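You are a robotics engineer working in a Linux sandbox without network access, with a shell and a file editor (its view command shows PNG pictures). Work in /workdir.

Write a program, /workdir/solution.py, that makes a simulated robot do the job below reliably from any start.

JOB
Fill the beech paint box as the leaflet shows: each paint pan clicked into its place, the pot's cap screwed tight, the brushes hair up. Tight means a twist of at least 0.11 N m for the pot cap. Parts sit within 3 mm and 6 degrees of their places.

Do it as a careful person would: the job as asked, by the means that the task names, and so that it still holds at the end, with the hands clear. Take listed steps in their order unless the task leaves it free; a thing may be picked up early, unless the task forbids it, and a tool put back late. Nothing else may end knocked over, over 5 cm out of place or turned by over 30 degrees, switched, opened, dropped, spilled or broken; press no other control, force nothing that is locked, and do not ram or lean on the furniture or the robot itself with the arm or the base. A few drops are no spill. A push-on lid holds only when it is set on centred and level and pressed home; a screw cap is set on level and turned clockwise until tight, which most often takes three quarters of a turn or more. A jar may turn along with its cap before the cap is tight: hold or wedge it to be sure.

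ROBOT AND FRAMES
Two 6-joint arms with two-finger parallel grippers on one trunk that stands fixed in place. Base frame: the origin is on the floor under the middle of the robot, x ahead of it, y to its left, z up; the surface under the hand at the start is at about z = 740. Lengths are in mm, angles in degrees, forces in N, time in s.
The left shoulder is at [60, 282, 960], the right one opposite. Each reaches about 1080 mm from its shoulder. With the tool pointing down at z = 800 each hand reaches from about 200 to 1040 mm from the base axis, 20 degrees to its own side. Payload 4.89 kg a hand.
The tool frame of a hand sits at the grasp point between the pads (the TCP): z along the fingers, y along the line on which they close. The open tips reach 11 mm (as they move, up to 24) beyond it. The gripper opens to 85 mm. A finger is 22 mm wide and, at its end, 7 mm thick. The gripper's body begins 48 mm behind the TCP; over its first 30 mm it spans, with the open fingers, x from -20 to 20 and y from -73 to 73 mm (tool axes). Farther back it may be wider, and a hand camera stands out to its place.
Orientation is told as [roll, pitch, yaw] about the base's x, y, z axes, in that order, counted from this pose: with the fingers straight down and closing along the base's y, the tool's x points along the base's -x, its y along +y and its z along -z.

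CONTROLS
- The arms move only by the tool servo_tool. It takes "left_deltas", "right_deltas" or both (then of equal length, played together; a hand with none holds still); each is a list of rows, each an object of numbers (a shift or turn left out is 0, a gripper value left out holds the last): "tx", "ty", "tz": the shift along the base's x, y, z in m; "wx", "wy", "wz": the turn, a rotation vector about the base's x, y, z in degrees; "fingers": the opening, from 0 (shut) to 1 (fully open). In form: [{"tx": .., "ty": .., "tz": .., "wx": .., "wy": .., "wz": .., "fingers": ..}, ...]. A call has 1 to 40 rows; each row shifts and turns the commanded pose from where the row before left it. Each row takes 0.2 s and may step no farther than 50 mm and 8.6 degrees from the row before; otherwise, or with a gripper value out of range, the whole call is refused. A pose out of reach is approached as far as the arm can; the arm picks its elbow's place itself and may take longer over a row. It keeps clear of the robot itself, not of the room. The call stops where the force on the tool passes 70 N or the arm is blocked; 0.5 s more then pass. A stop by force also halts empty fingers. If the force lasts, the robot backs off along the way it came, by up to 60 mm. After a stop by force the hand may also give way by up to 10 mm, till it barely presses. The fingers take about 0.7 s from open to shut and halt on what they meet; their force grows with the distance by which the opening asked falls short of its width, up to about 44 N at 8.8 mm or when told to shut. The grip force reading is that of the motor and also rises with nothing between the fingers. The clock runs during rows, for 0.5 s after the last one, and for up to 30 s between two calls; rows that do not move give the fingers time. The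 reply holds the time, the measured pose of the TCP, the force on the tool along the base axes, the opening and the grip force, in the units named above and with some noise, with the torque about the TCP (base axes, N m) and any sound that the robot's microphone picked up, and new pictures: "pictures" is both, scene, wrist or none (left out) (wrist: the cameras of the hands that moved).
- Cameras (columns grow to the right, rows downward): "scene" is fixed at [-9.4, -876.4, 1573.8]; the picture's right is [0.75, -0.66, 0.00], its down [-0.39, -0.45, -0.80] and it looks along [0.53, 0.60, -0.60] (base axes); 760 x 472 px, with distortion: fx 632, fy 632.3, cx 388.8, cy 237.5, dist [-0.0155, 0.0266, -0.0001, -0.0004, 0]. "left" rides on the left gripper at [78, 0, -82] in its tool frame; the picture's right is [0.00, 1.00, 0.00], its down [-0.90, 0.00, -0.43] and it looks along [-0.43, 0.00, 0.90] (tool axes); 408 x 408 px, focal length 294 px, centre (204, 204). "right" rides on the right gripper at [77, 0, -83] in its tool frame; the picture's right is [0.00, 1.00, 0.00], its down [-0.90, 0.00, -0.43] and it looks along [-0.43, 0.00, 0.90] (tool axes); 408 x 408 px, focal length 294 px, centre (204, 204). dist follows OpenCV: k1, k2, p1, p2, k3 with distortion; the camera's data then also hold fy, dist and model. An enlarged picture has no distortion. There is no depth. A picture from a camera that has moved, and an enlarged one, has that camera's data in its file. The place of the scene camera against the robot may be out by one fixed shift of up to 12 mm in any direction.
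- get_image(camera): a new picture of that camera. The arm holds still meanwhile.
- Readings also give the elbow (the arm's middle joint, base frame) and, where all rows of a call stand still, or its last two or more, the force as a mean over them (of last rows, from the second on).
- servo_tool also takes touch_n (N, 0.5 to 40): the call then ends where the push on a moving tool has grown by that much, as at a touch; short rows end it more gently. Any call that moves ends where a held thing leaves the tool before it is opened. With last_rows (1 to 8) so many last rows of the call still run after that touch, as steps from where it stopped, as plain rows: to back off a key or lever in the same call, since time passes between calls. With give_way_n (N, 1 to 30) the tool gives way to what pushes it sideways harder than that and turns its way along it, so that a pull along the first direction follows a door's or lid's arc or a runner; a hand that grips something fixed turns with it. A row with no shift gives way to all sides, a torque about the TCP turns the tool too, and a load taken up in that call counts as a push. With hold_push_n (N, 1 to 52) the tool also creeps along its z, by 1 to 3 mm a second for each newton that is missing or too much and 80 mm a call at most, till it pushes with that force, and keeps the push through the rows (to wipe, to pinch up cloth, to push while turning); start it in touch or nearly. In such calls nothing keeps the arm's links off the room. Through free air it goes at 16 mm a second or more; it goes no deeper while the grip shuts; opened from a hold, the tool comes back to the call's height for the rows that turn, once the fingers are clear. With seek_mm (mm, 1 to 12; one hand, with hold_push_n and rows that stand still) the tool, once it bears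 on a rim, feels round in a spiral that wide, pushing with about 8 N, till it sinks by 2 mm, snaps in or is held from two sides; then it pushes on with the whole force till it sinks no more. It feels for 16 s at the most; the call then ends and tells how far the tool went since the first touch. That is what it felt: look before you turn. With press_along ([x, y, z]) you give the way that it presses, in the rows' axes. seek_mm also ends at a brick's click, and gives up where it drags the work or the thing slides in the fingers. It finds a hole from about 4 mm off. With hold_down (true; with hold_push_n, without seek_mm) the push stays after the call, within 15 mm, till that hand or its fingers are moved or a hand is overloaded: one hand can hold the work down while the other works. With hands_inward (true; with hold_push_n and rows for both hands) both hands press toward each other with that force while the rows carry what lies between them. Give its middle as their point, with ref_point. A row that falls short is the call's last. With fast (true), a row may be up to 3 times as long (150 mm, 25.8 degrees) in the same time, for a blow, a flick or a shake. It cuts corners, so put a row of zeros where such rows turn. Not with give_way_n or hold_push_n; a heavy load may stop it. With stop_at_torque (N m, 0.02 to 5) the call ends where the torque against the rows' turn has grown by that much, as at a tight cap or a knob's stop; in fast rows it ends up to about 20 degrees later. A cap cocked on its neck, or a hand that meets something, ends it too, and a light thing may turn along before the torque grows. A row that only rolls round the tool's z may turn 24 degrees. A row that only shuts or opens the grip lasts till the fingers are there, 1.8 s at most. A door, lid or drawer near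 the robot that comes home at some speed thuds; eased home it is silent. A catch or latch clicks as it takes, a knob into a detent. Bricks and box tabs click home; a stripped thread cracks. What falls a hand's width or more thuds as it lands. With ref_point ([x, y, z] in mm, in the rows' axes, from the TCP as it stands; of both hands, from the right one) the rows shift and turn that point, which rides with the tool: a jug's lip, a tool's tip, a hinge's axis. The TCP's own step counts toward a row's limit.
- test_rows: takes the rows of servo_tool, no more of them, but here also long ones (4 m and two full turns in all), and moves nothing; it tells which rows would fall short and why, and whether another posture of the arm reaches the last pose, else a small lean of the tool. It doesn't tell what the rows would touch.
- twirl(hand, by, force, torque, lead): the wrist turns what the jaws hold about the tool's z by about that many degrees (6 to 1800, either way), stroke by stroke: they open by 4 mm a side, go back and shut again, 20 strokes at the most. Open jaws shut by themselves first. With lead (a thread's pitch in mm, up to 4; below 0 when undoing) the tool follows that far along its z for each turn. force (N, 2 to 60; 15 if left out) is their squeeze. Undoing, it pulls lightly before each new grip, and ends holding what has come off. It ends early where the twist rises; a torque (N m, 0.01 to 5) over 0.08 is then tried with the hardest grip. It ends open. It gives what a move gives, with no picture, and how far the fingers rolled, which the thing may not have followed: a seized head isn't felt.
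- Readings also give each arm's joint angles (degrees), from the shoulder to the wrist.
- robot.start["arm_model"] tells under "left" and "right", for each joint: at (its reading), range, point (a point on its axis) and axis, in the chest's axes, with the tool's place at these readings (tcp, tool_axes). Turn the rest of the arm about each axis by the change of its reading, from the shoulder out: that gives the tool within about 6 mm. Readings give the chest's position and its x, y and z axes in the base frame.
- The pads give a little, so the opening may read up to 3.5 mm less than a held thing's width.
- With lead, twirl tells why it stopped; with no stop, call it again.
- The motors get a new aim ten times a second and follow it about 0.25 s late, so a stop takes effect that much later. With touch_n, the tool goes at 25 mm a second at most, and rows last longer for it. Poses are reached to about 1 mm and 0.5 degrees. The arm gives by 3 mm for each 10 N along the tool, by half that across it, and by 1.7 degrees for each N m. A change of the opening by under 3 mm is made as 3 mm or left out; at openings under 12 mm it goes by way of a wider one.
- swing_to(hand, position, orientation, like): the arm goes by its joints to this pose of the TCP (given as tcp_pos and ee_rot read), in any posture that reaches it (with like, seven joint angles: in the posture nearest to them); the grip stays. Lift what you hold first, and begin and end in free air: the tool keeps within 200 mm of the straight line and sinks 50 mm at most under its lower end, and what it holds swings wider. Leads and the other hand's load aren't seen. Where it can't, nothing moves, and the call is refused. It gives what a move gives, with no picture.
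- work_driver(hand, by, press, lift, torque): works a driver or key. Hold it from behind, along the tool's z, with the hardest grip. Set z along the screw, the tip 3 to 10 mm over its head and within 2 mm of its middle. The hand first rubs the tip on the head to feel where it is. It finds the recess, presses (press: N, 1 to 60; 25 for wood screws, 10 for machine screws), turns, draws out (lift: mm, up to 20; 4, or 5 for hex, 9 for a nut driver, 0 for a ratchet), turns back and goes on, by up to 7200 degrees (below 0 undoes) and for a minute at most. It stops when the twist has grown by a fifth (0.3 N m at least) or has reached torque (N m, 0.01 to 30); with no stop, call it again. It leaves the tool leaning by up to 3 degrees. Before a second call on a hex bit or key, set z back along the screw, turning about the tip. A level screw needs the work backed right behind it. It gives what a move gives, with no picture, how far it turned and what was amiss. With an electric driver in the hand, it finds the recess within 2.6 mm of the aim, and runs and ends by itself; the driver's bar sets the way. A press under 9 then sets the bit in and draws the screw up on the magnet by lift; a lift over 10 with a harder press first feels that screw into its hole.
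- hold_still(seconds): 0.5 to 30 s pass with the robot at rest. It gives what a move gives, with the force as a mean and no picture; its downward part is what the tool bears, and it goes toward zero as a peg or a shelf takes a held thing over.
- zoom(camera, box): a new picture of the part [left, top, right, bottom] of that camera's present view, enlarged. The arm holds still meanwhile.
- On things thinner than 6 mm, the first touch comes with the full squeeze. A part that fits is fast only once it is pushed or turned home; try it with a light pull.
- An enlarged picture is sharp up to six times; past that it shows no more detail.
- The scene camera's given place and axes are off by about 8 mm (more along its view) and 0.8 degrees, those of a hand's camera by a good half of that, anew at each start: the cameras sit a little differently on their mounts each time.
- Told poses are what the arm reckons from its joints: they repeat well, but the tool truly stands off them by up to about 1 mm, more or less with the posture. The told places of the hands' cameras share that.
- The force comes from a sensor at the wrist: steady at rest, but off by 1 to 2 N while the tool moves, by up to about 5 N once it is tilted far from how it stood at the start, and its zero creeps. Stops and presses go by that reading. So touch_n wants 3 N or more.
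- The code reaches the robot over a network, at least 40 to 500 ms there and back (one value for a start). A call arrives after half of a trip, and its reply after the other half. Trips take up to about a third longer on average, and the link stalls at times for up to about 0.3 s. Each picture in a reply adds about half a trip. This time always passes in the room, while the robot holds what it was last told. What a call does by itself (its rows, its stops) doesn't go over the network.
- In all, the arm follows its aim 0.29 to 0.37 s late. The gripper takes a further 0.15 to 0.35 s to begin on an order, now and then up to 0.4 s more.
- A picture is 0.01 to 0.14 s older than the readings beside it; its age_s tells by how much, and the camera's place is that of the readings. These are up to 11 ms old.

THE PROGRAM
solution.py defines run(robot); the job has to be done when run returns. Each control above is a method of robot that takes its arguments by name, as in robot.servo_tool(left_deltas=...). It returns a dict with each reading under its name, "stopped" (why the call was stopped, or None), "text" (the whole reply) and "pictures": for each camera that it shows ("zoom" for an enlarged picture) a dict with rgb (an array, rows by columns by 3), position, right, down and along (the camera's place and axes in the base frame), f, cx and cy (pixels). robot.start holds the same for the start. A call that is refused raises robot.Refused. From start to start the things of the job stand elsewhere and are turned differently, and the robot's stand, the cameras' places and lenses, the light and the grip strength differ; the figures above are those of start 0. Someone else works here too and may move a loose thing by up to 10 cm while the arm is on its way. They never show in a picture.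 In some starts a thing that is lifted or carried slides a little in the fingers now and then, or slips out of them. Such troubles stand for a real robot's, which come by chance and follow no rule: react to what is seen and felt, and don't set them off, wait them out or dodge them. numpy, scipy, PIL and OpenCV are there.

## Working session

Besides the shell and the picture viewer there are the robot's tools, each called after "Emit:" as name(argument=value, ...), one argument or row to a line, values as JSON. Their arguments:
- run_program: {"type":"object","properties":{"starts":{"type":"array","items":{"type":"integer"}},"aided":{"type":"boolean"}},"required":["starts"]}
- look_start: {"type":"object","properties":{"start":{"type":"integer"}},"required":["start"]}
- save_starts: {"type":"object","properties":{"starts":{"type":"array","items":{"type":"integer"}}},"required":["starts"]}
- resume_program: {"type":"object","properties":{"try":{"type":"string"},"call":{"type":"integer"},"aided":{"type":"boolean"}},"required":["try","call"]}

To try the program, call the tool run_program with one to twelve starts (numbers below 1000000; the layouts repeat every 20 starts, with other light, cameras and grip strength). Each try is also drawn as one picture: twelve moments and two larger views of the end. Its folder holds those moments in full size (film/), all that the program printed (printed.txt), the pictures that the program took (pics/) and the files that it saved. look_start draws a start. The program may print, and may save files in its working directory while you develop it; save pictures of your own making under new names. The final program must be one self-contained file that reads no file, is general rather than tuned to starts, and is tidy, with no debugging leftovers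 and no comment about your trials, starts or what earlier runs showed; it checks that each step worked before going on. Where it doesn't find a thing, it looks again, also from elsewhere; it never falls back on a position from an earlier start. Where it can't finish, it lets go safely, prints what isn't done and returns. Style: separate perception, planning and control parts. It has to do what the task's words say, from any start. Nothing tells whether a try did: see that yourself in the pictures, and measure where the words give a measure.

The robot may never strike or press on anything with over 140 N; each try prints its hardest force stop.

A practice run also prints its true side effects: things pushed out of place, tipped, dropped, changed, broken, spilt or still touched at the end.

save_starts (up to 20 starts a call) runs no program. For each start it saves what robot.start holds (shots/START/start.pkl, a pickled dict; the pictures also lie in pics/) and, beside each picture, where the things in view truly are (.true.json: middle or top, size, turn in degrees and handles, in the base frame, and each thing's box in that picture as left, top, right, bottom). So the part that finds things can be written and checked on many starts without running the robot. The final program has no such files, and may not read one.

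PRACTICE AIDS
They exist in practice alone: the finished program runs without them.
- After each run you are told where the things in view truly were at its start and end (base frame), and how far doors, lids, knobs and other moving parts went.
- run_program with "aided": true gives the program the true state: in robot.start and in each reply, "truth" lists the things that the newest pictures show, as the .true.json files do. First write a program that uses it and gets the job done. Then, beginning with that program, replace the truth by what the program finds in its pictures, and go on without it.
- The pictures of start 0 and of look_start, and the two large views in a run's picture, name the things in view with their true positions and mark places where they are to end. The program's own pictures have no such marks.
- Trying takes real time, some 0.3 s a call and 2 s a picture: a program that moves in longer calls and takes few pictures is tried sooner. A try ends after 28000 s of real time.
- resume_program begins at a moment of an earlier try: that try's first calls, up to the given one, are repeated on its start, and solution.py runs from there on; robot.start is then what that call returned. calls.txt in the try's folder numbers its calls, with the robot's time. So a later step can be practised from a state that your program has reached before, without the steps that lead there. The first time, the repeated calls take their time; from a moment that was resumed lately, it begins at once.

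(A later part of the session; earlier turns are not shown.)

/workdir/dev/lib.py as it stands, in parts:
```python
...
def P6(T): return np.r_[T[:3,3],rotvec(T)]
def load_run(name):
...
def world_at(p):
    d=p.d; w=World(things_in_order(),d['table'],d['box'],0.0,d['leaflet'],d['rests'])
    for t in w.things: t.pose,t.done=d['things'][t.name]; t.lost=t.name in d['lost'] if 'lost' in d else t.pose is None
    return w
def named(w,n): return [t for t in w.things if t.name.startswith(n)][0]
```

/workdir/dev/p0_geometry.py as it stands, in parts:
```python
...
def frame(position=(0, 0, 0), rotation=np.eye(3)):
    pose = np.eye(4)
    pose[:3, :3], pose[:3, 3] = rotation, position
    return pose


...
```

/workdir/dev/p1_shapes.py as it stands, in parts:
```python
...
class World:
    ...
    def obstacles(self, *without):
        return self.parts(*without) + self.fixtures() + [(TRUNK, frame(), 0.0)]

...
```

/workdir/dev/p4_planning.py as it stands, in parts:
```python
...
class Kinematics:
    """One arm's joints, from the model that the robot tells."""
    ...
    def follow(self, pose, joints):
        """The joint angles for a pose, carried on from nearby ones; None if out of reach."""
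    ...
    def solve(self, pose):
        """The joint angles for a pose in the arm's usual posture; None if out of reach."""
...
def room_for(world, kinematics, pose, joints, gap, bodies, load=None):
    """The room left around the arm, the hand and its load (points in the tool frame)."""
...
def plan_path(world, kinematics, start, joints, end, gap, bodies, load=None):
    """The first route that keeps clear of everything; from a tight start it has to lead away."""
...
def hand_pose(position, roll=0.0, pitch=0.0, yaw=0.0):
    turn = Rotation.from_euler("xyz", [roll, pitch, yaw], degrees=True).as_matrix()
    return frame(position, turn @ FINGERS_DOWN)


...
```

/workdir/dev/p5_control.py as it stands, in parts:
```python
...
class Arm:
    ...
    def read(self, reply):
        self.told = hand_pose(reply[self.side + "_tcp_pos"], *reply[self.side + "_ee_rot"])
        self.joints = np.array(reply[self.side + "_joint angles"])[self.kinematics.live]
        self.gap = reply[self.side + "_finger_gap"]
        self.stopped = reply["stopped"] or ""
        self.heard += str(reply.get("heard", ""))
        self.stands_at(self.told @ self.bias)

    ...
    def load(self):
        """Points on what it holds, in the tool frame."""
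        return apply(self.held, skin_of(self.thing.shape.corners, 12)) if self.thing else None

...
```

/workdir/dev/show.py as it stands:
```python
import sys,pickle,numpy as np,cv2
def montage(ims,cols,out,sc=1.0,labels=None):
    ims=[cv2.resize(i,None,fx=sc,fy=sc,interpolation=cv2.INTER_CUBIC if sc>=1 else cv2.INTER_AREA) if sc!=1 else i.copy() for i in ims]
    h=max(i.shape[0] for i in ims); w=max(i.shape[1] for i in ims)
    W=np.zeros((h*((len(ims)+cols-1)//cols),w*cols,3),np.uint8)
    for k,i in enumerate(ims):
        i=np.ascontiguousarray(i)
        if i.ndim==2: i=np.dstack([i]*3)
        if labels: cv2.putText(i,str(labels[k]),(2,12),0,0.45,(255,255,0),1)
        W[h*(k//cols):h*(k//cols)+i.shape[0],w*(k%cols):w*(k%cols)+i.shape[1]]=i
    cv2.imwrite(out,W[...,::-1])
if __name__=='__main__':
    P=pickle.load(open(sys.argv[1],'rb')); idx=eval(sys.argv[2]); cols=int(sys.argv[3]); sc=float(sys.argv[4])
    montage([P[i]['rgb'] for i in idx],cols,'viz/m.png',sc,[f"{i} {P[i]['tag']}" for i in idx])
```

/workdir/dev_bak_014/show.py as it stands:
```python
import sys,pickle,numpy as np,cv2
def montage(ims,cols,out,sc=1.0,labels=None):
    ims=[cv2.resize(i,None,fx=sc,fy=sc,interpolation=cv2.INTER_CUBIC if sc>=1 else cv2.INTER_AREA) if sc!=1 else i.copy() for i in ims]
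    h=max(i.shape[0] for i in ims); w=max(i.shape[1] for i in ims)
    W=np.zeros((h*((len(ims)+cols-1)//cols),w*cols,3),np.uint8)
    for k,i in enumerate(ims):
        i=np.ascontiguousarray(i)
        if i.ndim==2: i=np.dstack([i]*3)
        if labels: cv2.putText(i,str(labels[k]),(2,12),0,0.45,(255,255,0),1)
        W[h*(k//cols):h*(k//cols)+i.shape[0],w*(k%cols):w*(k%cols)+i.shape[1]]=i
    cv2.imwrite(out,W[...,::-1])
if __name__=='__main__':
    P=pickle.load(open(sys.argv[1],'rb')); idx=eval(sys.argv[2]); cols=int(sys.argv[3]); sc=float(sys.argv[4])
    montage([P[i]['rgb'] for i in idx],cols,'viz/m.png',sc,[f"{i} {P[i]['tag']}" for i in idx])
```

```bash
cd /workdir; cat dev/p6*.py; cat dev/debug.py
```

```text
NUDGE = 5.0     # how far the box may slide when a thing is worked into it


class Gauge:
    """Measures from close by: the thing to be taken, the thing held, and its place in the box."""

    def __init__(self, world):
        self.world = world
        self.middle = None      # where the held thing seemed to be in the hand when it was taken,
        self.support = 0.0      # and how well that was borne out

    def lying(self, arm, thing):
        """Measures the thing, which has to lie about where it was seen."""
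        shape, pose = thing.shape, thing.pose
        if abs(shape.lowest(pose) - arm.table) < 2.5:
            pose = shape.lowered(pose, arm.table)
        middle = shape.middle(pose)
        poses = [swivelled(pose, middle, Z * turn * 80 / shape.radius)
                 for turn in (0, -1, 1, -2, 2)]
        picture = arm.look(middle, 2 * shape.radius + 30)
        upright = tilt_of(pose) < 1 or shape.slender
        spread = (5, 5, 0.5, 0.3, 0.3, 6) if upright else (5, 5, 1, 3, 3, 6)
        seen = sighting(picture, shape, poses, 7, spread, self.world.screens(thing), 0.5)
        log('lying', thing.name, round(seen.quality, 2), P6(inverse(pose) @ seen.pose))
        if seen.quality < 0.4 or not has_its_colour([picture], self.world, thing, seen.pose):
            raise lose(thing, "it is not where it was")
        thing.pose = seen.pose if upright else shape.settled(seen.pose)

    def close_up(self, arm):
        """A picture of the held thing, and its fit there; it can only lie off along the pads."""
        shape, pose = arm.thing.shape, arm.thing.pose
        picture = arm.look(shape.middle(pose), 2 * shape.radius + 35)
        closing, screens = arm.pose[:3, 1], self.world.screens(arm.thing)
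        up = pose[:3, :3] @ arm.source[2, :3]
        return picture, fit(
            [picture], shape, search(picture, shape, [arm.thing.pose], 4, 0.35, screens)[1],
            (0.7, 0.5, 0.35), (3, 0.01, 0.02, 0.01, 0.1, 0.01), screens, arm.thing.pose,
            np.c_[np.cross(closing, up), closing, up])

    def grip(self, arm, thing, grasp):
        """Measures the thing, now centred between the pads, while it still lies on its support."""
        closing = arm.pose[:3, 1]
        pose = swivelled(thing.pose, grasp[:3, 3], turn_between(grasp[:3, 1], closing))
        arm.source = shifted(pose, closing * (
            (arm.pose[:3, 3] - grasp[:3, 3]) @ closing + arm.eye.middle))
        arm.hold(thing, arm.source)
        _, result = self.close_up(arm)
        log('grip', round(result.support, 2), round(result.length), P6(inverse(thing.pose) @ result.pose), P6(inverse(arm.pose) @ result.pose))
        self.middle = thing.shape.middle(inverse(arm.pose) @ result.pose)
        self.support = result.support
        if result.support > 0.3:
            arm.hold(thing, result.pose)

    def box(self, arm, pictures):
        """Measures the box, which has to stand about where it was seen."""
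        world = self.world

        def fitted(pose):
            result = fit(pictures, BOX, pose, (2, 1, 0.5), (10, 10, 0.8, 0.15, 0.15, 4),
                         world.parts(), level((*pose[:2, 3], arm.table), yaw_of(pose)))
            return replace(result, tolerance=0.8)

        seen = fitted(world.box)
        if seen.support < 0.85:
            poses = [world.box @ turned(Z * yaw) for yaw in (0, -2, 2, -4, 4)]
            pose = search(pictures[0], BOX, poses, 12, 1.5, world.parts())[1]
            seen = max(seen, fitted(pose), key=attrgetter("support"))
        log('box', round(seen.support, 2), round(seen.length), P6(inverse(world.box) @ seen.pose))
        if seen.support < 0.68:
            world.box_doubt = 110.0
            raise Trouble("the box is not where it was")
        world.move_box(seen.pose)

    def over_seat(self, arm, trusting):
        """Measures the box, and checks that the held thing still sits in the fingers as it did."""
        shape, (near, result) = arm.thing.shape, self.close_up(arm)
        slide = norm(shape.middle(result.pose) - apply(arm.pose, self.middle))
        log('load', round(result.support, 2), round(slide, 2), P6(inverse(arm.thing.pose) @ result.pose))
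        self.box(arm, [arm.look(), near])
        if not trusting and (slide > (2.0 if shape.slender else 0.8)
                             or result.support < 0.5 * self.support):
            raise Trouble("it slid in the fingers")

    def seated(self, arm, thing):
        """Measures the thing in its place, where it has to be."""
        world, shape = self.world, thing.shape
        if world.box_doubt:
            self.box(arm, [arm.look()])
        home = world.home(thing, thing.pose)
        result = fit([arm.look(shape.middle(home), 2 * shape.radius + 25)], shape, home,
                     (1.5, 1, 0.7), (3, 3, 0.3, 1, 1, 2), world.screens(thing))
        log('seated', round(result.support, 2), round(result.length), P6(inverse(home) @ result.pose), np.array(world.off_home(thing, result.pose)))
        top = Z * shape.size[2]
        thing.pose = shifted(home, (apply(result.pose, top) - apply(home, top)) * [1, 1, 0])
        if result.support < 0.5 or not world.on_seat(thing, result.pose):
            raise lose(thing, "it does not sit in its place")


class Handler:
    """Takes things up, puts them in their places and fastens them."""

    def __init__(self, world, mover):
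        self.world, self.mover, self.gauge = world, mover, Gauge(world)

    def planner(self, thing):
        return Planner(self.world, self.mover.arms, thing)

    def height(self, thing):
        return self.world.off_home(thing, thing.pose)[1]

    def advance(self, thing, afresh):
        """Takes the thing into its place, or a step nearer to it."""
        arm = None
        if self.world.in_hole(thing, thing.pose):
            self.straighten(thing)
        elif not self.world.on_seat(thing, thing.pose):
            thing.fast = False
            transfer = self.approach(thing, partial(Planner.carry, afresh=afresh))
            if not transfer.width:
                self.drag(thing, transfer)
                return
            arm = self.take(thing, transfer)
            arm.rise(HOVER)
            if not transfer.home:
                self.set_down(arm, transfer.goal)
                return
            self.put_home(arm, transfer.goal, trusting=afresh)
        elif thing.shape is CAP and not thing.fast:
            arm = self.take(thing, self.approach(thing, Planner.regrip))
            self.screw(arm)
            arm.let_go()
        if thing.shape is PAN and not thing.fast:
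            arm = self.press(thing)
        if arm and not thing.shape.slender:
            self.gauge.seated(arm, thing)
        thing.done = True

    def approach(self, thing, plan):
        """Brings a hand over the thing as planned, and measures the thing from there."""
        for _ in range(4):
            transfer, expected = plan(self.planner(thing)), thing.pose
            if transfer is None:
                raise lose(thing, "no hand can get at it")
            log('plan', thing.name, transfer.arm.side, transfer.home, P6(transfer.hold), round(transfer.width), thing.shape.middle(transfer.goal))
            self.mover.send(transfer.arm, shifted(expected @ transfer.hold, Z * HOVER),
                            transfer.opening if transfer.width else 0)
            self.gauge.lying(transfer.arm, thing)
            if apart(expected, thing.pose) < 3:
                return transfer
        raise lose(thing, "it does not keep its place")

    def drag(self, thing, transfer):
        """Draws the thing along under the shut fingers; afterwards it has to be looked for."""
        arm, way = transfer.arm, (transfer.goal - thing.pose)[:3, 3]
        arm.feel_down(HOVER + 30, step=5)
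        brief(arm, 'drag from')
        arm.play(line(arm.pose, shifted(arm.pose, way), 4), hold_push_n=3)
        brief(arm, 'drag to')
        arm.rise(HOVER)
        thing.pose, thing.lost = transfer.goal, True

    def take(self, thing, transfer):
        """Shuts the fingers on the thing; if that fails, the hand comes up again."""
        arm, shape, grasp = transfer.arm, thing.shape, thing.pose @ transfer.hold
        arm.go(shifted(grasp, Z * (HOVER - 10)))
        if arm.feel(grasp, step=5):
            brief(arm, 'met')
            arm.barred.append(grasp)
            arm.go(shifted(grasp, Z * HOVER))
            raise lose(thing, "the fingers met something")
        arm.fingers(0)
        brief(arm, 'gripped')
        narrower = transfer.width - arm.gap
        on_its_side = shape is ERASER and transfer.width < 20 and 2.6 < narrower < 5
        if -2 < narrower < 4.5 and not on_its_side:
            self.gauge.grip(arm, thing, grasp)
            return arm
        arm.fingers(transfer.opening)
        arm.rise(HOVER)
        if on_its_side:
            thing.pose = shape.lowered(swivelled(
                thing.pose, shape.middle(thing.pose), thing.pose[:3, 0] * 90), arm.table)
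            raise Trouble("it lies on its side")
        raise lose(thing, "the fingers did not get hold of it")

    def set_down(self, arm, pose):
        """Sets the held thing down at this pose."""
        thing = arm.thing
        self.mover.send(arm, shifted(pose @ inverse(arm.held), Z * HOVER))
        self.lower_and_let_go(arm)
        thing.lost = abs(thing.pose[2, 3] - pose[2, 3]) > 6
        thing.pose = shifted(pose, (thing.pose - pose)[:3, 3] * [1, 1, 0])

    def lower_and_let_go(self, arm):
        arm.feel_down(arm.thing.shape.lowest(arm.thing.pose) - self.world.table + 8, step=4)
        brief(arm, 'set down')
        arm.let_go()

    def put_back(self, arm):
        """Frees the hand: the thing goes back where it came from or, failing that, straight down."""
        world, thing = self.world, arm.thing
        try:
            if thing.base and world.on_seat(thing, thing.pose):
                arm.let_go()
            else:
                arm.rise(max(0, HOVER - self.height(thing)))
                self.set_down(arm, self.planner(thing).put_back(arm))
        except Trouble:
            thing.lost = True
            if arm.thing:
                self.lower_and_let_go(arm)

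    def line_up(self, arm, trusting):
        """Brings the held thing to a little above its seat, always from straight above."""
        world, thing = self.world, arm.thing
        for _ in range(3):
            goal = shifted(world.home(thing, thing.pose), Z * (thing.depth + 4))
            pose = goal @ inverse(arm.held)
            if norm(rotvec(pose @ inverse(arm.pose))) < 0.7:
                pose = shifted(arm.pose, (goal - thing.pose)[:3, 3])
            above = shifted(pose, 6 * Z)
            arm.move(line(arm.pose, above, LOADED_STEP) + [above] + line(above, pose, 3))
            self.gauge.over_seat(arm, trusting)
            miss = inverse(world.home(thing, thing.pose)) @ thing.pose
            log('miss', P6(miss))
            if norm(miss[:2, 3]) < (0.7 if thing.shape.slender else 0.45) \
                    and norm(rotvec(miss)) < 1.5:
                return

    def insert(self, arm, trusting):
        """Lowers the held thing into its seat; on the rim, it feels round for the way in."""
        thing = arm.thing
        for _ in range(3):
            self.line_up(arm, trusting)
            arm.feel_down(thing.depth + 12)
            brief(arm, f'touch at {self.height(thing):.1f} {(inverse(self.world.home(thing, thing.pose)) @ thing.pose)[:2, 3]}')
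            if self.height(thing) > thing.entered:
                arm.feel_down(thing.depth + 12, force=10)
                brief(arm, f'firmer {self.height(thing):.1f}')
            if self.height(thing) > thing.depth - 1.2 and self.height(thing) > thing.entered:
                self.world.box_doubt = NUDGE
                arm.feel_round()
                brief(arm, f'sought {self.height(thing):.1f}')
            if self.height(thing) < thing.entered:
                return
            arm.rise(thing.depth + 8 - self.height(thing))
        raise Trouble("it does not go in")

    def put_home(self, arm, goal, trusting):
        thing = arm.thing
        self.mover.send(arm, shifted(goal @ inverse(arm.held), Z * HOVER))
        self.gauge.over_seat(arm, trusting)
        arm.heard = ""
        self.insert(arm, trusting)
        if thing.shape is PAN:
            if "snap" not in arm.heard:
                arm.feel_down(25, 24, 2)
                brief(arm, f'press {self.height(thing):.1f}')
            thing.fast = "snap" in arm.heard
        if thing.shape is CAP:
            self.screw(arm)
        arm.let_go()

    def straighten(self, brush):
        """Shuts the fingers for a moment on a brush that leans in its hole."""
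        if self.world.on_seat(brush, brush.pose):
            return
        transfer = self.planner(brush).righting()
        if transfer is None:
            raise Trouble("no hand can get at it")
        arm = transfer.arm
        log('righting', arm.side, P6(transfer.hold), brush.pose[:3, 2], (transfer.goal @ transfer.hold)[:3, 1])
        self.mover.send(arm, transfer.goal @ transfer.hold @ frame(-Z * HOVER), 30)
        self.gauge.box(arm, [arm.look()])
        if not arm.feel(self.world.home(brush) @ transfer.hold @ frame(-Y * arm.eye.middle)):
            arm.fingers(0)
            brief(arm, 'righted')
        arm.let_go()
        brush.pose = self.world.home(brush)

    def press(self, pan):
        """Presses a pan that lies in its slot home with the shut fingers."""
        arm = self.approach(pan, Planner.press).arm
        arm.heard = ""
        for _ in range(2):
            if "snap" not in arm.heard:
                arm.feel_down(HOVER + 14, step=5)
                brief(arm, 'on top')
                arm.push_down(50)
        arm.rise(HOVER - 15)
        pan.fast = True
        return arm

    def screw(self, arm):
        """Turns the held cap clockwise, stroke by stroke, until it is down and tight."""
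        cap, self.world.box_doubt = arm.thing, NUDGE
        for _ in range(8):
            if self.twist(arm, free_roll(self.world, arm, cap, -6), 6, 0.12):
                if self.height(cap) > 2.2:
                    self.twist(arm, free_roll(self.world, arm, cap, 6)[:30], 4, 0.5)
                    continue
                if self.twist(arm, free_roll(self.world, arm, cap, -1.5)[:14], 12, 0.2):
                    cap.fast = True
                    return
            self.change_grip(arm)
        raise lose(cap, "it does not get tight")

    def twist(self, arm, poses, push, torque):
        """Turns through the poses under a push; tells whether the twist grew to the torque."""
        arm.play(poses, hold_push_n=push, stop_at_torque=torque)
        brief(arm, f'stroke {len(poses)} j6 {arm.joints[5]:.0f} h {self.height(arm.thing):.1f}')
        return bool(poses) and "torque" in arm.stopped

    def change_grip(self, arm):
        """Opens the fingers, turns the hand back as far as it goes and takes the cap again."""
        cap, pose, gap = arm.thing, arm.pose, arm.gap
        arm.thing = None
        arm.fingers(gap + 9)
        arm.rise(4)
        arm.move(free_roll(self.world, arm, cap, 8))
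        arm.rise(pose[2, 3] - arm.pose[2, 3])
        arm.fingers(0)
        brief(arm, 'regripped')
        if abs(arm.gap - gap) > 3:
            arm.fingers(gap + 9)
            arm.rise(HOVER)
            raise lose(cap, "the fingers did not get hold of it")
        arm.hold(cap, cap.pose)


class Job:
    """The leaflet's steps in their order, each checked and, if need be, tried again."""

    def __init__(self, robot):
        self.world = World(things_in_order())
        self.mover = Mover(self.world, [Arm(robot, side) for side in ("left", "right")])
        self.scout, self.handler = Scout(self.world, self.mover), Handler(self.world, self.mover)

    def free_hands(self):
        for arm in self.mover.arms:
            if arm.thing:
                self.handler.put_back(arm)

    def fill_in(self, thing):
        """Works on the thing until it is in its place; after each trouble it looks again."""
        troubles, shaken = 0, False
        for arm in self.mover.arms:
            arm.barred.clear()
        for _ in range(16):
            try:
                if shaken:
                    self.free_hands()
                    self.scout.check_box()
                    if troubles % 4 == 0:
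                        self.scout.take_stock()
                    thing.lost = thing.lost or troubles > 1
                if thing.lost:
                    self.scout.find(thing)
                afresh, shaken = shaken and troubles % 3 == 0, False
                self.handler.advance(thing, afresh)
                if thing.done and thing.shape.slender:
                    self.scout.inspect([thing])
            except Trouble as trouble:
                print(f"The {thing.name}: {trouble}.")
                log('TROUBLE', thing.name, trouble)
                troubles, shaken = troubles + trouble.weight, True
            if thing.done or troubles > 9:
                break
        insist(self.free_hands)

    def fill_box(self):
        insist(self.scout.survey)
        for _ in range(3):
            for thing in self.world.things:
                TAG[0] = thing.name
                if not thing.done and (thing.base is None or thing.base.done):
                    self.fill_in(thing)
            insist(partial(self.scout.inspect, [thing for thing in self.world.things if thing.done]))
            if all(thing.done for thing in self.world.things):
                break

    def finish(self):
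        try:
            insist(self.free_hands)
            for arm in self.mover.busy_first():
                insist(partial(self.mover.park, arm))
        except Trouble as trouble:
            print(f"The hands could not be parked, as {trouble}.")
        undone = [thing.name for thing in self.world.things if not thing.done]
        print("Not done: " + ", ".join(undone) if undone else "The paint box is filled.")


def run(robot):
    job = Job(robot)
    try:
        job.fill_box()
    except Trouble as trouble:
        print(f"Stopped, as {trouble}.")
    finally:
        job.finish()


# ---- development only ----
import pickle as _pk, time as _tm, traceback as _tb
np.set_printoptions(precision=2,suppress=True,linewidth=200)
PICS=[]; TAG=['']; TRUTH=[None]
def P6(T): return np.r_[T[:3,3],rotvec(T)]
_STREAM=open('data.stream','wb')
_look=Arm.look
def _look2(self,point=None,width=None):
    p=_look(self,point,width); p.index=len(PICS); w=WORLD[0]
    PICS.append(0); _pk.dump(dict(rgb=p.rgb.astype(np.uint8),told=p.told,f=p.told_focus,centre=p.centre,gap=p.gap,side=self.side,mount=self.eye.mount,error=self.eye.error,scale=self.eye.scale,doubt=self.eye.doubt,middle=self.eye.middle,tt=self.eye.table_tint,truth=TRUTH[0],tag=TAG[0],tcp=self.pose,point=point,width=width,held=self.held,source=self.source,thing=self.thing and self.thing.name,box=w.box,table=w.table,leaflet=w.leaflet,rests=dict(w.brush_rests),things={t.name:(t.pose,t.done) for t in w.things},lost=[t.name for t in w.things if t.lost]),_STREAM); _STREAM.flush()
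    return p
Arm.look=_look2
WORLD=[]
_winit=World.__init__
def _winit2(self,*a,**k): _winit(self,*a,**k); WORLD[:]=[self]
World.__init__=_winit2
CLOCK=[0,None,0]
_read=Arm.read
def _read2(self,reply):
    _read(self,reply); CLOCK[0]=reply['clock']; CLOCK[1]=reply; self.reply=reply
Arm.read=_read2
_LOG=open('log.txt','w')
def log(*a):
    print(f'[{CLOCK[0]:.0f}s p{len(PICS)}]',*a,file=_LOG,flush=True)
def brief(arm,tag=''):
    r=arm.reply; s=arm.side
    log(tag,r[s+'_tcp_pos'],r[s+'_ee_rot'],'F',r[s+'_wrist_force'],'M',r[s+'_moment'],'gap',r[s+'_finger_gap'],r[s+'_grip_force'],'|',(r['stopped'] or '')[:70],r.get('heard',''))
_run=run
def run(robot):
    try: MAIN(robot)
    except Exception: _tb.print_exc()
    finally: dump(); print('cpu',_tm.process_time(),'clock',CLOCK[0],'pics',len(PICS))
MAIN=_run
CALLS=[0]; CHECK={}
class _Count:
    def __init__(s,r): s.r=r; s.start=r.start; s.Refused=r.Refused
    def __getattr__(s,n):
        f=getattr(s.r,n)
        def g(**k):
            CALLS[0]+=1; r=f(**k); TRUTH[0]=r.get('truth'); return r
        return g
def checkpoint(job,tag):
    w=job.world
    CHECK[CALLS[0]]=dict(tag=tag,box=w.box,table=w.table,leaflet=w.leaflet,rests=dict(w.brush_rests),things={t.name:(t.pose,t.done,t.fast,t.lost) for t in w.things},
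        arms=[dict(mount=a.eye.mount,error=a.eye.error,scale=a.eye.scale,doubt=a.eye.doubt,middle=a.eye.middle,tt=a.eye.table_tint,bias=a.bias,busy=a.busy,table=a.table,kin=dict(a.kinematics.__dict__),wide=dict(rgb=np.zeros((408,408,0),np.uint8),position=a.wide.told[:3,3],right=a.wide.told[:3,0],down=a.wide.told[:3,1],along=a.wide.told[:3,2],f=a.wide.told_focus,cx=204,cy=204)) for a in job.mover.arms])
    _pk.dump(CHECK,open('check.pkl','wb')); log('checkpoint',CALLS[0],tag)
_fill=Job.fill_in
def _fill2(self,thing): checkpoint(self,thing.name); _fill(self,thing)
Job.fill_in=_fill2
_insp=Scout.inspect
def _insp2(self,things):
    if len(things)>1: TAG[0]='inspect'; checkpoint(self,'inspect')
    return _insp(self,things)
Scout.inspect=_insp2
def restore(robot,c):
    job=Job.__new__(Job); w=job.world=World(things_in_order(),c['table'],c['box'],0.0,c['leaflet'],c['rests']); arms=[]
    for t in w.things: t.pose,t.done,t.fast,t.lost=c['things'][t.name]
    for side,d in zip(('left','right'),c['arms']):
        a=Arm.__new__(Arm); a.robot=robot; a.side=side; a.kinematics=Kinematics.__new__(Kinematics); a.kinematics.__dict__.update(d['kin'])
        a.bias,a.busy,a.table=d['bias'],d['busy'],d['table']; a.thing=a.held=a.source=None; a.heard=''; a.barred=[]
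        a.eye=Eye(d['mount'],d['error'],d['scale'],d['doubt'],d['middle'],d['tt']); a.read(robot.start); a.wide=Picture(d['wide'],a.eye,85); arms.append(a)
    job.mover=Mover(w,arms); job.scout=Scout(w,job.mover); job.handler=Handler(w,job.mover); job.scout.survey=lambda:None
    return job
def named(w,n): return [t for t in w.things if t.name.startswith(n)][0]
MAIN=lambda robot:_run(_Count(robot))
def true_name(t): return {'eraser':'block eraser','dish':'mixing dish','pot':'square water pot','cap':'pot cap'}.get(t.name,t.name.replace(' pan',' paint pan').replace(' brush',' paintbrush'))
_exam=Scout.examine
def _exam2(self,thing,middle,reach):
    _exam(self,thing,middle,reach)
    for x in TRUTH[0] or []:
        if x['name']==true_name(thing): log('   true',x['centre'],'tilt',x.get('tilt'),'in box',apply(inverse(self.world.box),x['centre']).round(),'lost' if thing.lost else '')
Scout.examine=_exam2
```

```bash
cd /workdir; ls runs/024_start26; grep -n "view_box\|TROUBLE\|^.*box 0\|checkpoint" runs/024_start26/log.txt | tail -50 | cut -c1-200
```

```text
calls.txt
check.pkl
data.stream
film
film.png
log.txt
pics
printed.txt
solution.py
207:[402s p159] box 0.95 531 [-0.14 -0.01  0.3   0.01 -0.07  0.  ]
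212:[408s p160] checkpoint 331 grey pan
218:[422s p164] box 0.96 1200 [-0.01 -0.07 -0.11 -0.   -0.05  0.02]
220:[424s p166] box 0.96 553 [ 0.19 -0.14 -0.11 -0.11  0.03 -0.02]
225:[431s p167] checkpoint 349 black pan
231:[443s p171] box 0.99 1169 [-0.23  0.11  0.11  0.05 -0.   -0.01]
233:[445s p173] box 0.96 598 [ 0.23 -0.12  0.25 -0.16 -0.05 -0.05]
242:[462s p175] checkpoint 373 eraser
248:[478s p179] box 0.96 947 [ 0.16 -0.38 -1.01  0.07 -0.02  0.17]
250:[480s p181] box 0.95 509 [ 0.16 -0.08 -0.5   0.08 -0.    0.  ]
253:[482s p183] box 0.93 541 [ 0.05 -0.27  0.43 -0.01 -0.04  0.02]
256:[484s p185] box 0.96 494 [ 0.04  0.13 -0.11  0.02  0.01 -0.03]
260:[490s p186] checkpoint 397 dish
266:[505s p190] box 0.97 971 [-0.37  0.28 -0.03  0.1   0.11 -0.01]
268:[507s p192] box 0.97 659 [-0.19 -0.1   0.16 -0.09  0.09  0.08]
272:[512s p193] checkpoint 414 pot
278:[527s p197] box 0.96 944 [ 0.26  0.01 -0.24  0.05  0.07 -0.  ]
280:[529s p199] box 0.98 673 [-0.22 -0.21 -0.36 -0.09 -0.19  0.07]
284:[534s p200] checkpoint 431 cap
290:[547s p204] box 0.96 978 [-0.02  0.16  0.35  0.15  0.12 -0.1 ]
292:[550s p206] box 0.95 752 [ 0.17 -0.34  0.37 -0.13  0.06  0.07]
301:[617s p207] box 0.97 724 [-0.37  0.13 -0.34 -0.03 -0.23 -0.08]
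303:[617s p208] checkpoint 467 red brush
309:[634s p212] box 0.82 2319 [ 0.31  0.6  -0.16  0.19 -0.06  0.08]
311:[636s p214] box 0.89 2265 [ 0.01 -0.06 -0.    0.02  0.05 -0.03]
314:[638s p216] box 0.91 2347 [-0.03  0.16 -0.06 -0.04 -0.07  0.03]
317:[640s p218] box 0.88 2277 [-0.05 -0.17  0.12  0.01  0.05 -0.04]
320:[652s p221] view_box 0.6 [ 36.33 -18.39  -1.28   0.06  -1.45  -2.4 ]
321:[657s p224] view_box 0.36 [ 32.72 -16.98   4.44  -1.21  -0.96  -3.29]
322:[662s p227] view_box 0.27 [26.77 -7.8  12.28  1.87  0.14 -2.42]
323:[689s p235] find_box 0.56 [388.   74.  740.3   0.    0.  175. ]
324:[697s p238] view_box 0.9 [-3.   -1.46 -0.42  0.03 -0.07  2.16]
325:[700s p241] view_box 0.95 [-2.76 -1.52 -0.4  -0.04 -0.06  2.16]
326:[704s p244] view_box 0.84 [-3.03 -1.18 -0.73  0.19  0.    2.15]
327:[709s p247] view_box 0.79 [-2.89 -1.39 -0.58  0.2  -0.01  2.13]
330:[718s p248] box 0.94 842 [ 0.35  0.37 -0.18  0.12  0.01 -0.05]
332:[733s p251] view_box 0.97 [-0.19 -0.47 -0.15 -0.14  0.02  0.11]
333:[738s p254] view_box 0.92 [-0.48 -0.27 -0.59 -0.08 -0.13  0.1 ]
334:[743s p257] view_box 0.85 [-0.1  -0.31 -0.61  0.18 -0.02  0.04]
336:[743s p257] checkpoint 553 green brush
342:[769s p261] box 0.94 1176 [-0.54  0.28  1.22  0.36 -0.24 -0.02]
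344:[771s p263] box 0.94 1316 [ 0.1  -0.2  -0.36  0.06 -0.03  0.13]
347:[773s p265] box 0.93 1288 [-0.06 -0.15  0.29 -0.    0.02 -0.02]
350:[782s p268] view_box 0.93 [ 0.06  0.28 -0.2  -0.14  0.18 -0.15]
351:[786s p271] view_box 0.91 [ 0.4   0.3  -0.59 -0.4   0.11 -0.18]
352:[790s p274] view_box 0.91 [ 0.17  0.47 -0.59 -0.47  0.2  -0.23]
354:[790s p274] checkpoint 585 inspect
355:[801s p277] view_box 0.92 [-0.21  0.15  0.99  0.27 -0.06  0.09]
356:[806s p280] view_box 0.88 [ 0.08 -0.15  0.76  0.05 -0.13  0.05]
357:[810s p283] view_box 0.89 [ 0.05 -0.07  0.7  -0.02 -0.07 -0.01]
```

```bash
cd /workdir; sed -n 285,335p runs/024_start26/log.txt | cut -c1-230; cat runs/024_start26/printed.txt
```

```text
[534s p200] plan cap right True [  0.     0.    28.61  46.59 173.87   0.  ] 34 [347.16  23.36 789.4 ]
[538s p201] lying cap 0.69 [ 0.91  0.18  0.5  -0.04 -0.07  4.24]
[544s p201] gripped [445.1, -113.9, 768.4] [0.3, 0.1, -25.7] F [0.1, 0.2, 1.0] M [-0.05, 0.0, -0.02] gap 34.0 28.6 |  
[544s p202] grip 0.68 208 [-0.02  0.01 -0.    0.    0.01 -0.  ] [   0.58   -0.24   28.55  -46.59 -173.86    0.  ]
[547s p203] load 0.61 0.06 [-0.05  0.03  0.   -0.   -0.    0.  ]
[547s p204] box 0.96 978 [-0.02  0.16  0.35  0.15  0.12 -0.1 ]
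[550s p205] load 0.61 0.04 [-0.04  0.02  0.    0.    0.   -0.  ]
[550s p206] box 0.95 752 [ 0.17 -0.34  0.37 -0.13  0.06  0.07]
[550s p206] miss [ 0.16  0.41 12.33  0.18  0.34 -0.  ]
[552s p206] touch at 5.7 [-0.15  0.56] [347.2, 23.9, 816.8] [0.1, 0.2, -20.5] F [0.2, 0.1, 1.7] M [-0.05, -0.02, -0.01] gap 34.0 28.8 | stopped in row 4 (right hand): the force on the tool changed by as muc 
[556s p206] stroke 18 j6 171 h 4.8 [346.1, 23.4, 815.9] [0.2, 0.0, -128.5] F [-1.5, 0.2, 6.3] M [-0.12, 0.0, 0.01] gap 34.0 28.4 |  
[571s p206] regripped [345.7, 23.6, 816.2] [0.0, 0.0, -152.6] F [0.4, 0.6, 1.2] M [-0.07, 0.04, -0.02] gap 34.0 28.5 |  
[584s p206] stroke 56 j6 171 h 2.2 [346.2, 23.2, 813.6] [-0.1, 0.1, -128.3] F [0.2, 2.3, 5.7] M [-0.09, 0.03, 0.01] gap 34.0 28.4 |  
[600s p206] regripped [345.9, 22.8, 813.5] [-0.1, 0.0, -152.3] F [0.5, 0.6, 0.7] M [-0.13, 0.05, -0.03] gap 34.0 28.7 |  
[611s p206] stroke 56 j6 102 h -0.2 [346.9, 22.7, 811.1] [-0.1, 0.2, -59.8] F [-1.2, -0.2, 2.3] M [-0.12, 0.0, -0.19] gap 34.0 29.2 | stopped in row 6 (right hand): the torque grew by the amount asked; th 
[615s p206] stroke 14 j6 112 h -0.3 [347.0, 22.9, 811.0] [0.0, 0.1, -69.9] F [-0.6, 0.2, 1.2] M [-0.06, -0.03, -0.01] gap 34.0 28.7 | stopped in row 9 (right hand): the torque grew by the amount asked; th 
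[617s p207] box 0.97 724 [-0.37  0.13 -0.34 -0.03 -0.23 -0.08]
[617s p208] seated 0.87 212 [-0.39  0.13  0.08  0.24  0.07 -0.08] [0.4  0.08 0.25]
[617s p208] checkpoint 467 red brush
[617s p208] plan red brush right True [  17.2     0.     60.76   -0.   -117.     -0.  ] 9 [532.49  -4.01 829.35]
[623s p209] lying red brush 0.71 [ 0.43 -0.28  0.4  -0.18 -0.15  0.  ]
[628s p209] gripped [525.7, -130.9, 773.8] [-0.5, -26.8, 67.0] F [0.9, 0.2, 1.6] M [-0.14, 0.16, 0.02] gap 8.4 28.4 |  
[628s p210] grip 0.37 178 [-0.01  0.    0.57  0.    0.01 -0.  ] [-45.81  -0.24  42.39   0.   116.69  -0.  ]
[634s p211] load 0.48 0.32 [-0.   -0.   -0.32  0.    0.   -0.  ]
[634s p212] box 0.82 2319 [ 0.31  0.6  -0.16  0.19 -0.06  0.08]
[636s p213] load 0.44 0.35 [ 0.01  0.   -0.35  0.   -0.01 -0.  ]
[636s p214] box 0.89 2265 [ 0.01 -0.06 -0.    0.02  0.05 -0.03]
[636s p214] miss [ 0.22  0.71 26.21  0.18 -0.28  0.  ]
[638s p215] load 0.43 0.29 [ 0.    0.   -0.29  0.   -0.    0.  ]
[638s p216] box 0.91 2347 [-0.03  0.16 -0.06 -0.04 -0.07  0.03]
[638s p216] miss [-0.31 -0.89 26.34  0.19 -0.35  0.  ]
[640s p217] load 0.48 0.31 [ 0.01  0.   -0.31  0.   -0.01  0.  ]
[640s p218] box 0.88 2277 [-0.05 -0.17  0.12  0.01  0.05 -0.04]
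[640s p218] miss [ 0.24  0.57 25.92  0.18 -0.3   0.  ]
[644s p218] touch at 0.9 [-0.15  0.59] [544.7, -14.7, 824.9] [0.2, 63.0, -40.7] F [-1.1, -0.2, 1.4] M [0.02, -0.18, -0.11] gap 8.4 28.9 | stopped in row 11 (right hand): the force on the tool changed by as mu 
[652s p221] view_box 0.6 [ 36.33 -18.39  -1.28   0.06  -1.45  -2.4 ]
[657s p224] view_box 0.36 [ 32.72 -16.98   4.44  -1.21  -0.96  -3.29]
[662s p227] view_box 0.27 [26.77 -7.8  12.28  1.87  0.14 -2.42]
[689s p235] find_box 0.56 [388.   74.  740.3   0.    0.  175. ]
[697s p238] view_box 0.9 [-3.   -1.46 -0.42  0.03 -0.07  2.16]
[700s p241] view_box 0.95 [-2.76 -1.52 -0.4  -0.04 -0.06  2.16]
[704s p244] view_box 0.84 [-3.03 -1.18 -0.73  0.19  0.    2.15]
[709s p247] view_box 0.79 [-2.89 -1.39 -0.58  0.2  -0.01  2.13]
[709s p247] at_home red brush 394 [4.24 0.15 4.44]
[709s p247] righting right [  10.94   21.59   64.33   63.35 -103.15   38.82] [-0.07  0.04  1.  ] [ 0.87 -0.5   0.  ]
[718s p248] box 0.94 842 [ 0.35  0.37 -0.18  0.12  0.01 -0.05]
[723s p248] righted [478.1, -9.1, 829.4] [-0.1, 62.9, -119.8] F [-0.3, -0.4, 2.4] M [-0.25, 0.16, 0.01] gap 8.1 29.0 |  
[733s p251] view_box 0.97 [-0.19 -0.47 -0.15 -0.14  0.02  0.11]
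[738s p254] view_box 0.92 [-0.48 -0.27 -0.59 -0.08 -0.13  0.1 ]
[743s p257] view_box 0.85 [-0.1  -0.31 -0.61  0.18 -0.02  0.04]
[743s p257] at_home red brush 241 [0.58 0.03 0.11]
The paint box is filled.
VmHWM: 296712 kB cpu 70.204857724 clock 822.7 pics 283
```

```bash
cd /workdir; awk '$2+0>636 && $2+0<660' runs/024_start26/calls.txt | cut -c1-260 | head -30; head -5 runs/024_start26/calls.txt | cut -c1-200; ls runs/024_start26/film; grep -l "view_box 0\.[0-5]" runs/02[0-4]_*/log.txt
```

```text
479 636.1 s zoom
480 636.6 s zoom
481 638.2 s servo_tool
482 638.4 s zoom
483 638.8 s zoom
484 640.5 s servo_tool
485 640.6 s zoom
486 641.0 s zoom
487 644.0 s servo_tool
488 645.4 s servo_tool
489 646.5 s servo_tool
490 652.3 s servo_tool
491 652.5 s zoom
492 652.8 s zoom
493 653.0 s zoom
494 657.4 s servo_tool
495 657.5 s zoom
496 657.9 s zoom
497 658.1 s zoom
1 1.5 s servo_tool
2 2.5 s servo_tool
3 5.5 s servo_tool
4 7.1 s servo_tool
5 7.2 s zoom
00_0s.png
01_33s.png
02_62s.png
03_100s.png
04_133s.png
05_197s.png
06_246s.png
07_345s.png
08_428s.png
09_598s.png
10_704s.png
11_823s.png
runs/021_start6/log.txt
runs/022_start11/log.txt
runs/022_start17/log.txt
runs/023_start11/log.txt
runs/023_start18/log.txt
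runs/023_start26/log.txt
runs/023_start33/log.txt
runs/024_start26/log.txt
runs/024_start29/log.txt
runs/024_start32/log.txt
```

View /workdir/runs/024_start26/film.png

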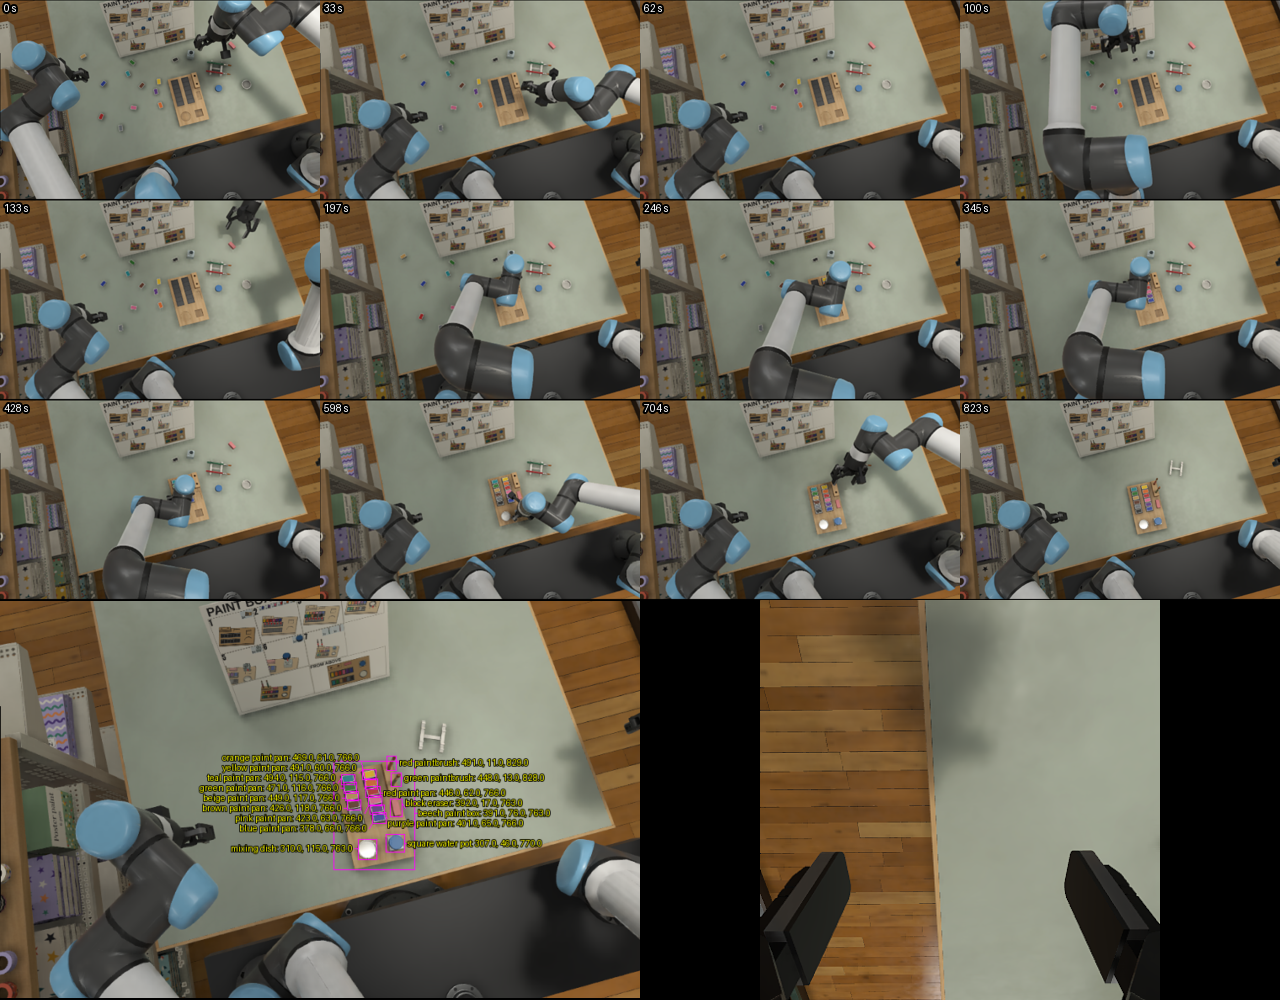

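```bash
cd /workdir; grep -n "view_box 0\.[0-6]\|find_box\|TROUBLE\|calibrated" runs/023_start26/log.txt | cut -c1-200; echo; grep -n "view_box 0\.[0-6]\|find_box\|TROUBLE\|calibrated" runs/024_start26/log.txt | cut -c1-200; cat dev/lib.py | head -80
```

```text
1:[27s p8] find_box 0.64 [428.  54. 740.   0.   0. 180.]
8:[51s p23] calibrated right 0.7 [429.22  57.04 739.16   0.03   0.12 179.48] [ 0.94  1.67  6.69 -0.1   0.14  0.15]
10:[66s p28] view_box 0.47 [-34.19   6.27   0.12   0.01  -0.04  -0.23]
11:[70s p31] view_box 0.22 [-50.2    2.15 -13.27  -1.37   0.95   1.83]
12:[74s p34] view_box 0.46 [-32.26   6.16   0.04   0.1   -0.1   -0.3 ]
13:[77s p37] view_box 0.48 [-32.77   5.84  -0.37  -0.03   0.08  -0.29]
14:[81s p40] view_box 0.5 [-37.39   7.08  -1.02   0.63   0.17  -0.23]
15:[106s p48] find_box 0.63 [500.  50. 740.   0.   0. 180.]
22:[132s p66] calibrated right 0.6 [498.84  49.87 738.88   0.01   0.16 179.08] [ 0.89  1.77  7.4  -0.07  0.12  0.3 ]
30:[168s p83] calibrated left 0.9 [498.9   49.47 740.61   0.12   0.22 179.12] [ 0.52  4.58 -9.98 -0.05  0.23 -0.26]

1:[27s p8] find_box 0.66 [428.  54. 740.   0.   0. 180.]
8:[49s p23] calibrated right 0.6 [429.22  57.02 739.16   0.04   0.12 179.46] [ 0.99  1.71  6.38 -0.09  0.13  0.16]
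16:[81s p40] calibrated left 0.7 [429.15  56.53 741.12   0.1    0.14 179.31] [ -0.04   4.83 -10.38  -0.     0.31  -0.19]
320:[652s p221] view_box 0.6 [ 36.33 -18.39  -1.28   0.06  -1.45  -2.4 ]
321:[657s p224] view_box 0.36 [ 32.72 -16.98   4.44  -1.21  -0.96  -3.29]
322:[662s p227] view_box 0.27 [26.77 -7.8  12.28  1.87  0.14 -2.42]
323:[689s p235] find_box 0.56 [388.   74.  740.3   0.    0.  175. ]
import sys,glob,pickle,time,json,re
sys.path.insert(0,'/workdir/dev')
for _f in sorted(glob.glob('/workdir/dev/p[0-9]_*.py')): exec(compile(open(_f).read(),_f,'exec'))
from show import montage
TAG=['']
VERBOSE=[True]
def log(*a):
    if VERBOSE[0]: print(*a)
def brief(*a): pass
np.set_printoptions(precision=3,suppress=True,linewidth=190)
def overlay(pic,items,sc=1.0,bodies=(),matches=()):
    im=cv2.resize(pic.rgb.astype(np.uint8),None,fx=sc,fy=sc,interpolation=cv2.INTER_CUBIC)
    for shape,pose in items:
        _,px,n,l=visible_edges(pic,shape,pose,[pic.hand,*bodies])
        for u in ((px+.5)*sc-.5).round().astype(int): cv2.circle(im,tuple(map(int,u)),1,(255,0,0),-1) if sc>1.3 else cv2.line(im,tuple(map(int,u)),tuple(map(int,u)),(255,0,0))
    for m in matches:
        if m.picture is pic:
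            for u,w in zip(((m.pixels+.5)*sc-.5).round().astype(int),m.weights):
                if w>0: cv2.line(im,tuple(map(int,u)),tuple(map(int,u)),(0,255,0))
    return im
def told_mount(start,side):
    T=frame(start[side+'_tcp_pos'],Rotation.from_euler('xyz',start[side+'_ee_rot'],degrees=True).as_matrix()@FINGERS_DOWN)
    return inverse(T)@camera_pose(start['pictures'][side])
def load_start(s): return pickle.load(open(f'/workdir/shots/{s%20}/start.pkl','rb'))
def truths(s):
    out={}
    for f in glob.glob(f'/workdir/shots/{s%20}/pics/*.true.json'):
        d=json.load(open(f)); d=d if isinstance(d,list) else d.get('things',d)
        for t in d: out[t['name']]=t
    return out
def P6(T): return np.r_[T[:3,3],rotvec(T)]
def load_run(name):
    import os
    if os.path.exists(f'/workdir/runs/{name}/data.pkl'): D=pickle.load(open(f'/workdir/runs/{name}/data.pkl','rb'))
    else:
        D=dict(pics=[]); f=open(f'/workdir/runs/{name}/data.stream','rb')
        while f.peek(1): D['pics'].append(pickle.load(f))
    class Lazy:
        def __len__(s): return len(D['pics'])
        def __getitem__(s,i): return [one(d) for d in D['pics'][i]] if isinstance(i,slice) else cached(i)
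    cached=lru_cache(12)(lambda i:one(D['pics'][i]))
    def one(d):
        T=d['told']; e=Eye(d['mount'],d['error'],d['scale'],d['doubt'],d.get('middle',0),d.get('tt',(0.07,0,4.9)))
        p=Picture(dict(rgb=d['rgb'],position=T[:3,3],right=T[:3,0],down=T[:3,1],along=T[:3,2],f=d['f'],cx=d['centre'][0]+.5,cy=d['centre'][1]+.5),e,d['gap'])
        p.d=d; p.tag=d['tag']; return p
    return D,Lazy()
SH={t.name:t.shape for t in things_in_order()}

def world_at(p):
    d=p.d; w=World(things_in_order(),d['table'],d['box'],0.0,d['leaflet'],d['rests'])
    for t in w.things: t.pose,t.done=d['things'][t.name]; t.lost=t.name in d['lost'] if 'lost' in d else t.pose is None
    return w
def named(w,n): return [t for t in w.things if t.name.startswith(n)][0]
```

```bash
cd /workdir; cat > dev/t70.py <<'E'
exec(open('/workdir/dev/lib.py').read())
D,P=load_run('024_start26')
for i in range(216,223):
    d=D['pics'][i]; print(i,d['side'],P6(d['tcp']),d['gap'],[ (t['name'],t['centre']) for t in (d['truth'] or []) if 'box' in t['name'] or 'red paintbrush' in t['name']])
C=pickle.load(open('/workdir/runs/024_start26/check.pkl','rb'))
c=C[467]
K=Kinematics.__new__(Kinematics); K.__dict__.update(c['arms'][1]['kin'])
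p=P[218]; w=world_at(p)
start=hand_pose((544.7,-14.7,824.9),0.2,63,-40.7)@frame(-Z*50)
end=p.d['tcp']
j=K.solve(start)
bodies=w.obstacles()
path=plan_path(w,K,start,j,end,85,bodies)
br=named(w,'red brush'); print(P6(br.pose))
jj=j
for q in [start]+path:
    jj=K.follow(q,jj)
    print(q[:3,3],q[:3,2],'room',round(room_for(w,K,q,jj,85,bodies),1),round(room_for(w,K,q,jj,17,bodies),1),jj.round())
E
python3 dev/t70.py
```

```text
216 right [ 545.785  -14.933  849.897  -41.424 -111.307  -25.401] 8.4 [('beech paint box', [430.0, 57.0, 763.0]), ('red paintbrush', [532.0, -3.0, 854.0])]
217 right [ 545.777  -14.931  849.9    -41.423 -111.303  -25.4  ] 8.4 [('beech paint box', [430.0, 57.0, 763.0]), ('red paintbrush', [531.0, -3.0, 854.0])]
218 right [ 340.97    98.333  951.669 -140.75   100.129  -48.888] 85.3 [('beech paint box', [391.0, 76.0, 763.0]), ('red paintbrush', [487.0, 13.0, 830.0])]
219 right [ 340.659   98.541  951.771 -140.742  100.168  -48.863] 85.3 [('beech paint box', [391.0, 76.0, 763.0]), ('red paintbrush', [487.0, 13.0, 830.0])]
220 right [ 340.651   98.444  951.771 -140.738  100.192  -48.848] 85.3 [('beech paint box', [391.0, 76.0, 763.0]), ('red paintbrush', [487.0, 13.0, 830.0])]
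221 right [ 547.794  -15.703  924.55    -9.07  -136.035  -23.848] 85.3 [('beech paint box', [391.0, 76.0, 763.0]), ('red paintbrush', [487.0, 13.0, 830.0])]
222 right [ 547.736  -15.59   924.555   -9.006 -136.067  -23.837] 85.3 [('beech paint box', [391.0, 76.0, 763.0]), ('red paintbrush', [487.0, 13.0, 830.0])]
[532.565  -3.832 764.813  -0.099  -0.385 -40.851]
[578.361 -43.883 847.599] [-0.673  0.584 -0.454] room 30.0 29.8 [ 8. 48. 74. 70. 48. 28.]
[578.361 -43.883 877.599] [-0.673  0.584 -0.454] room 30.0 30.0 [ 8. 46. 73. 67. 48. 28.]
[578.361 -43.883 877.599] [-0.673  0.584 -0.454] room 30.0 30.0 [ 8. 46. 73. 67. 48. 28.]
[567.057 -37.111 881.127] [-0.7    0.511 -0.498] room 30.0 15.6 [10. 45. 73. 67. 51. 24.]
[555.752 -30.339 884.654] [-0.716  0.437 -0.545] room 29.1 1.7 [12. 44. 72. 68. 55. 21.]
[544.448 -23.567 888.181] [-0.723  0.361 -0.589] room 22.5 -4.0 [15. 43. 72. 69. 58. 17.]
[533.144 -16.795 891.708] [-0.719  0.285 -0.634] room 24.1 -3.7 [17. 42. 72. 70. 61. 14.]
[521.839 -10.022 895.235] [-0.707  0.209 -0.676] room 22.4 -2.1 [19. 41. 72. 72. 65. 10.]
[510.535  -3.25  898.762] [-0.684  0.135 -0.717] room 18.5 2.2 [21. 40. 72. 73. 68.  7.]
[499.231   3.522 902.289] [-0.652  0.064 -0.755] room 14.3 5.5 [24. 39. 73. 75. 71.  3.]
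[487.926  10.294 905.816] [-0.611 -0.005 -0.791] room 17.7 7.5 [26. 38. 74. 76. 75. -0.]
[476.622  17.066 909.344] [-0.562 -0.068 -0.825] room 15.4 10.6 [29. 36. 75. 78. 78. -4.]
[465.318  23.839 912.871] [-0.504 -0.128 -0.854] room 17.1 13.3 [31. 35. 76. 80. 81. -7.]
[454.013  30.611 916.398] [-0.439 -0.18  -0.88 ] room 21.8 18.7 [ 34.  34.  77.  83.  85. -10.]
[442.709  37.383 919.925] [-0.368 -0.228 -0.902] room 30.0 28.1 [ 36.  32.  78.  85.  88. -14.]
[431.405  44.155 923.452] [-0.29  -0.267 -0.919] room 30.0 30.0 [ 39.  31.  80.  88.  91. -17.]
[420.1    50.927 926.979] [-0.208 -0.3   -0.931] room 30.0 30.0 [ 42.  29.  82.  90.  95. -21.]
[408.796  57.699 930.506] [-0.121 -0.325 -0.938] room 30.0 30.0 [ 44.  28.  84.  93.  99. -24.]
[397.492  64.472 934.033] [-0.031 -0.341 -0.94 ] room 30.0 30.0 [ 47.  27.  86.  96. 102. -28.]
[386.187  71.244 937.561] [ 0.062 -0.35  -0.935] room 30.0 30.0 [ 50.  26.  88. 100. 106. -31.]
[374.883  78.016 941.088] [ 0.155 -0.349 -0.924] room 30.0 30.0 [ 53.  24.  90. 103. 110. -35.]
[363.579  84.788 944.615] [ 0.249 -0.34  -0.907] room 30.0 30.0 [ 55.  23.  92. 107. 113. -39.]
[352.274  91.56  948.142] [ 0.342 -0.323 -0.882] room 30.0 30.0 [ 58.  23.  95. 111. 117. -43.]
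[340.97   98.333 951.669] [ 0.432 -0.297 -0.852] room 19.2 19.2 [ 61.  22.  97. 116. 121. -47.]
```

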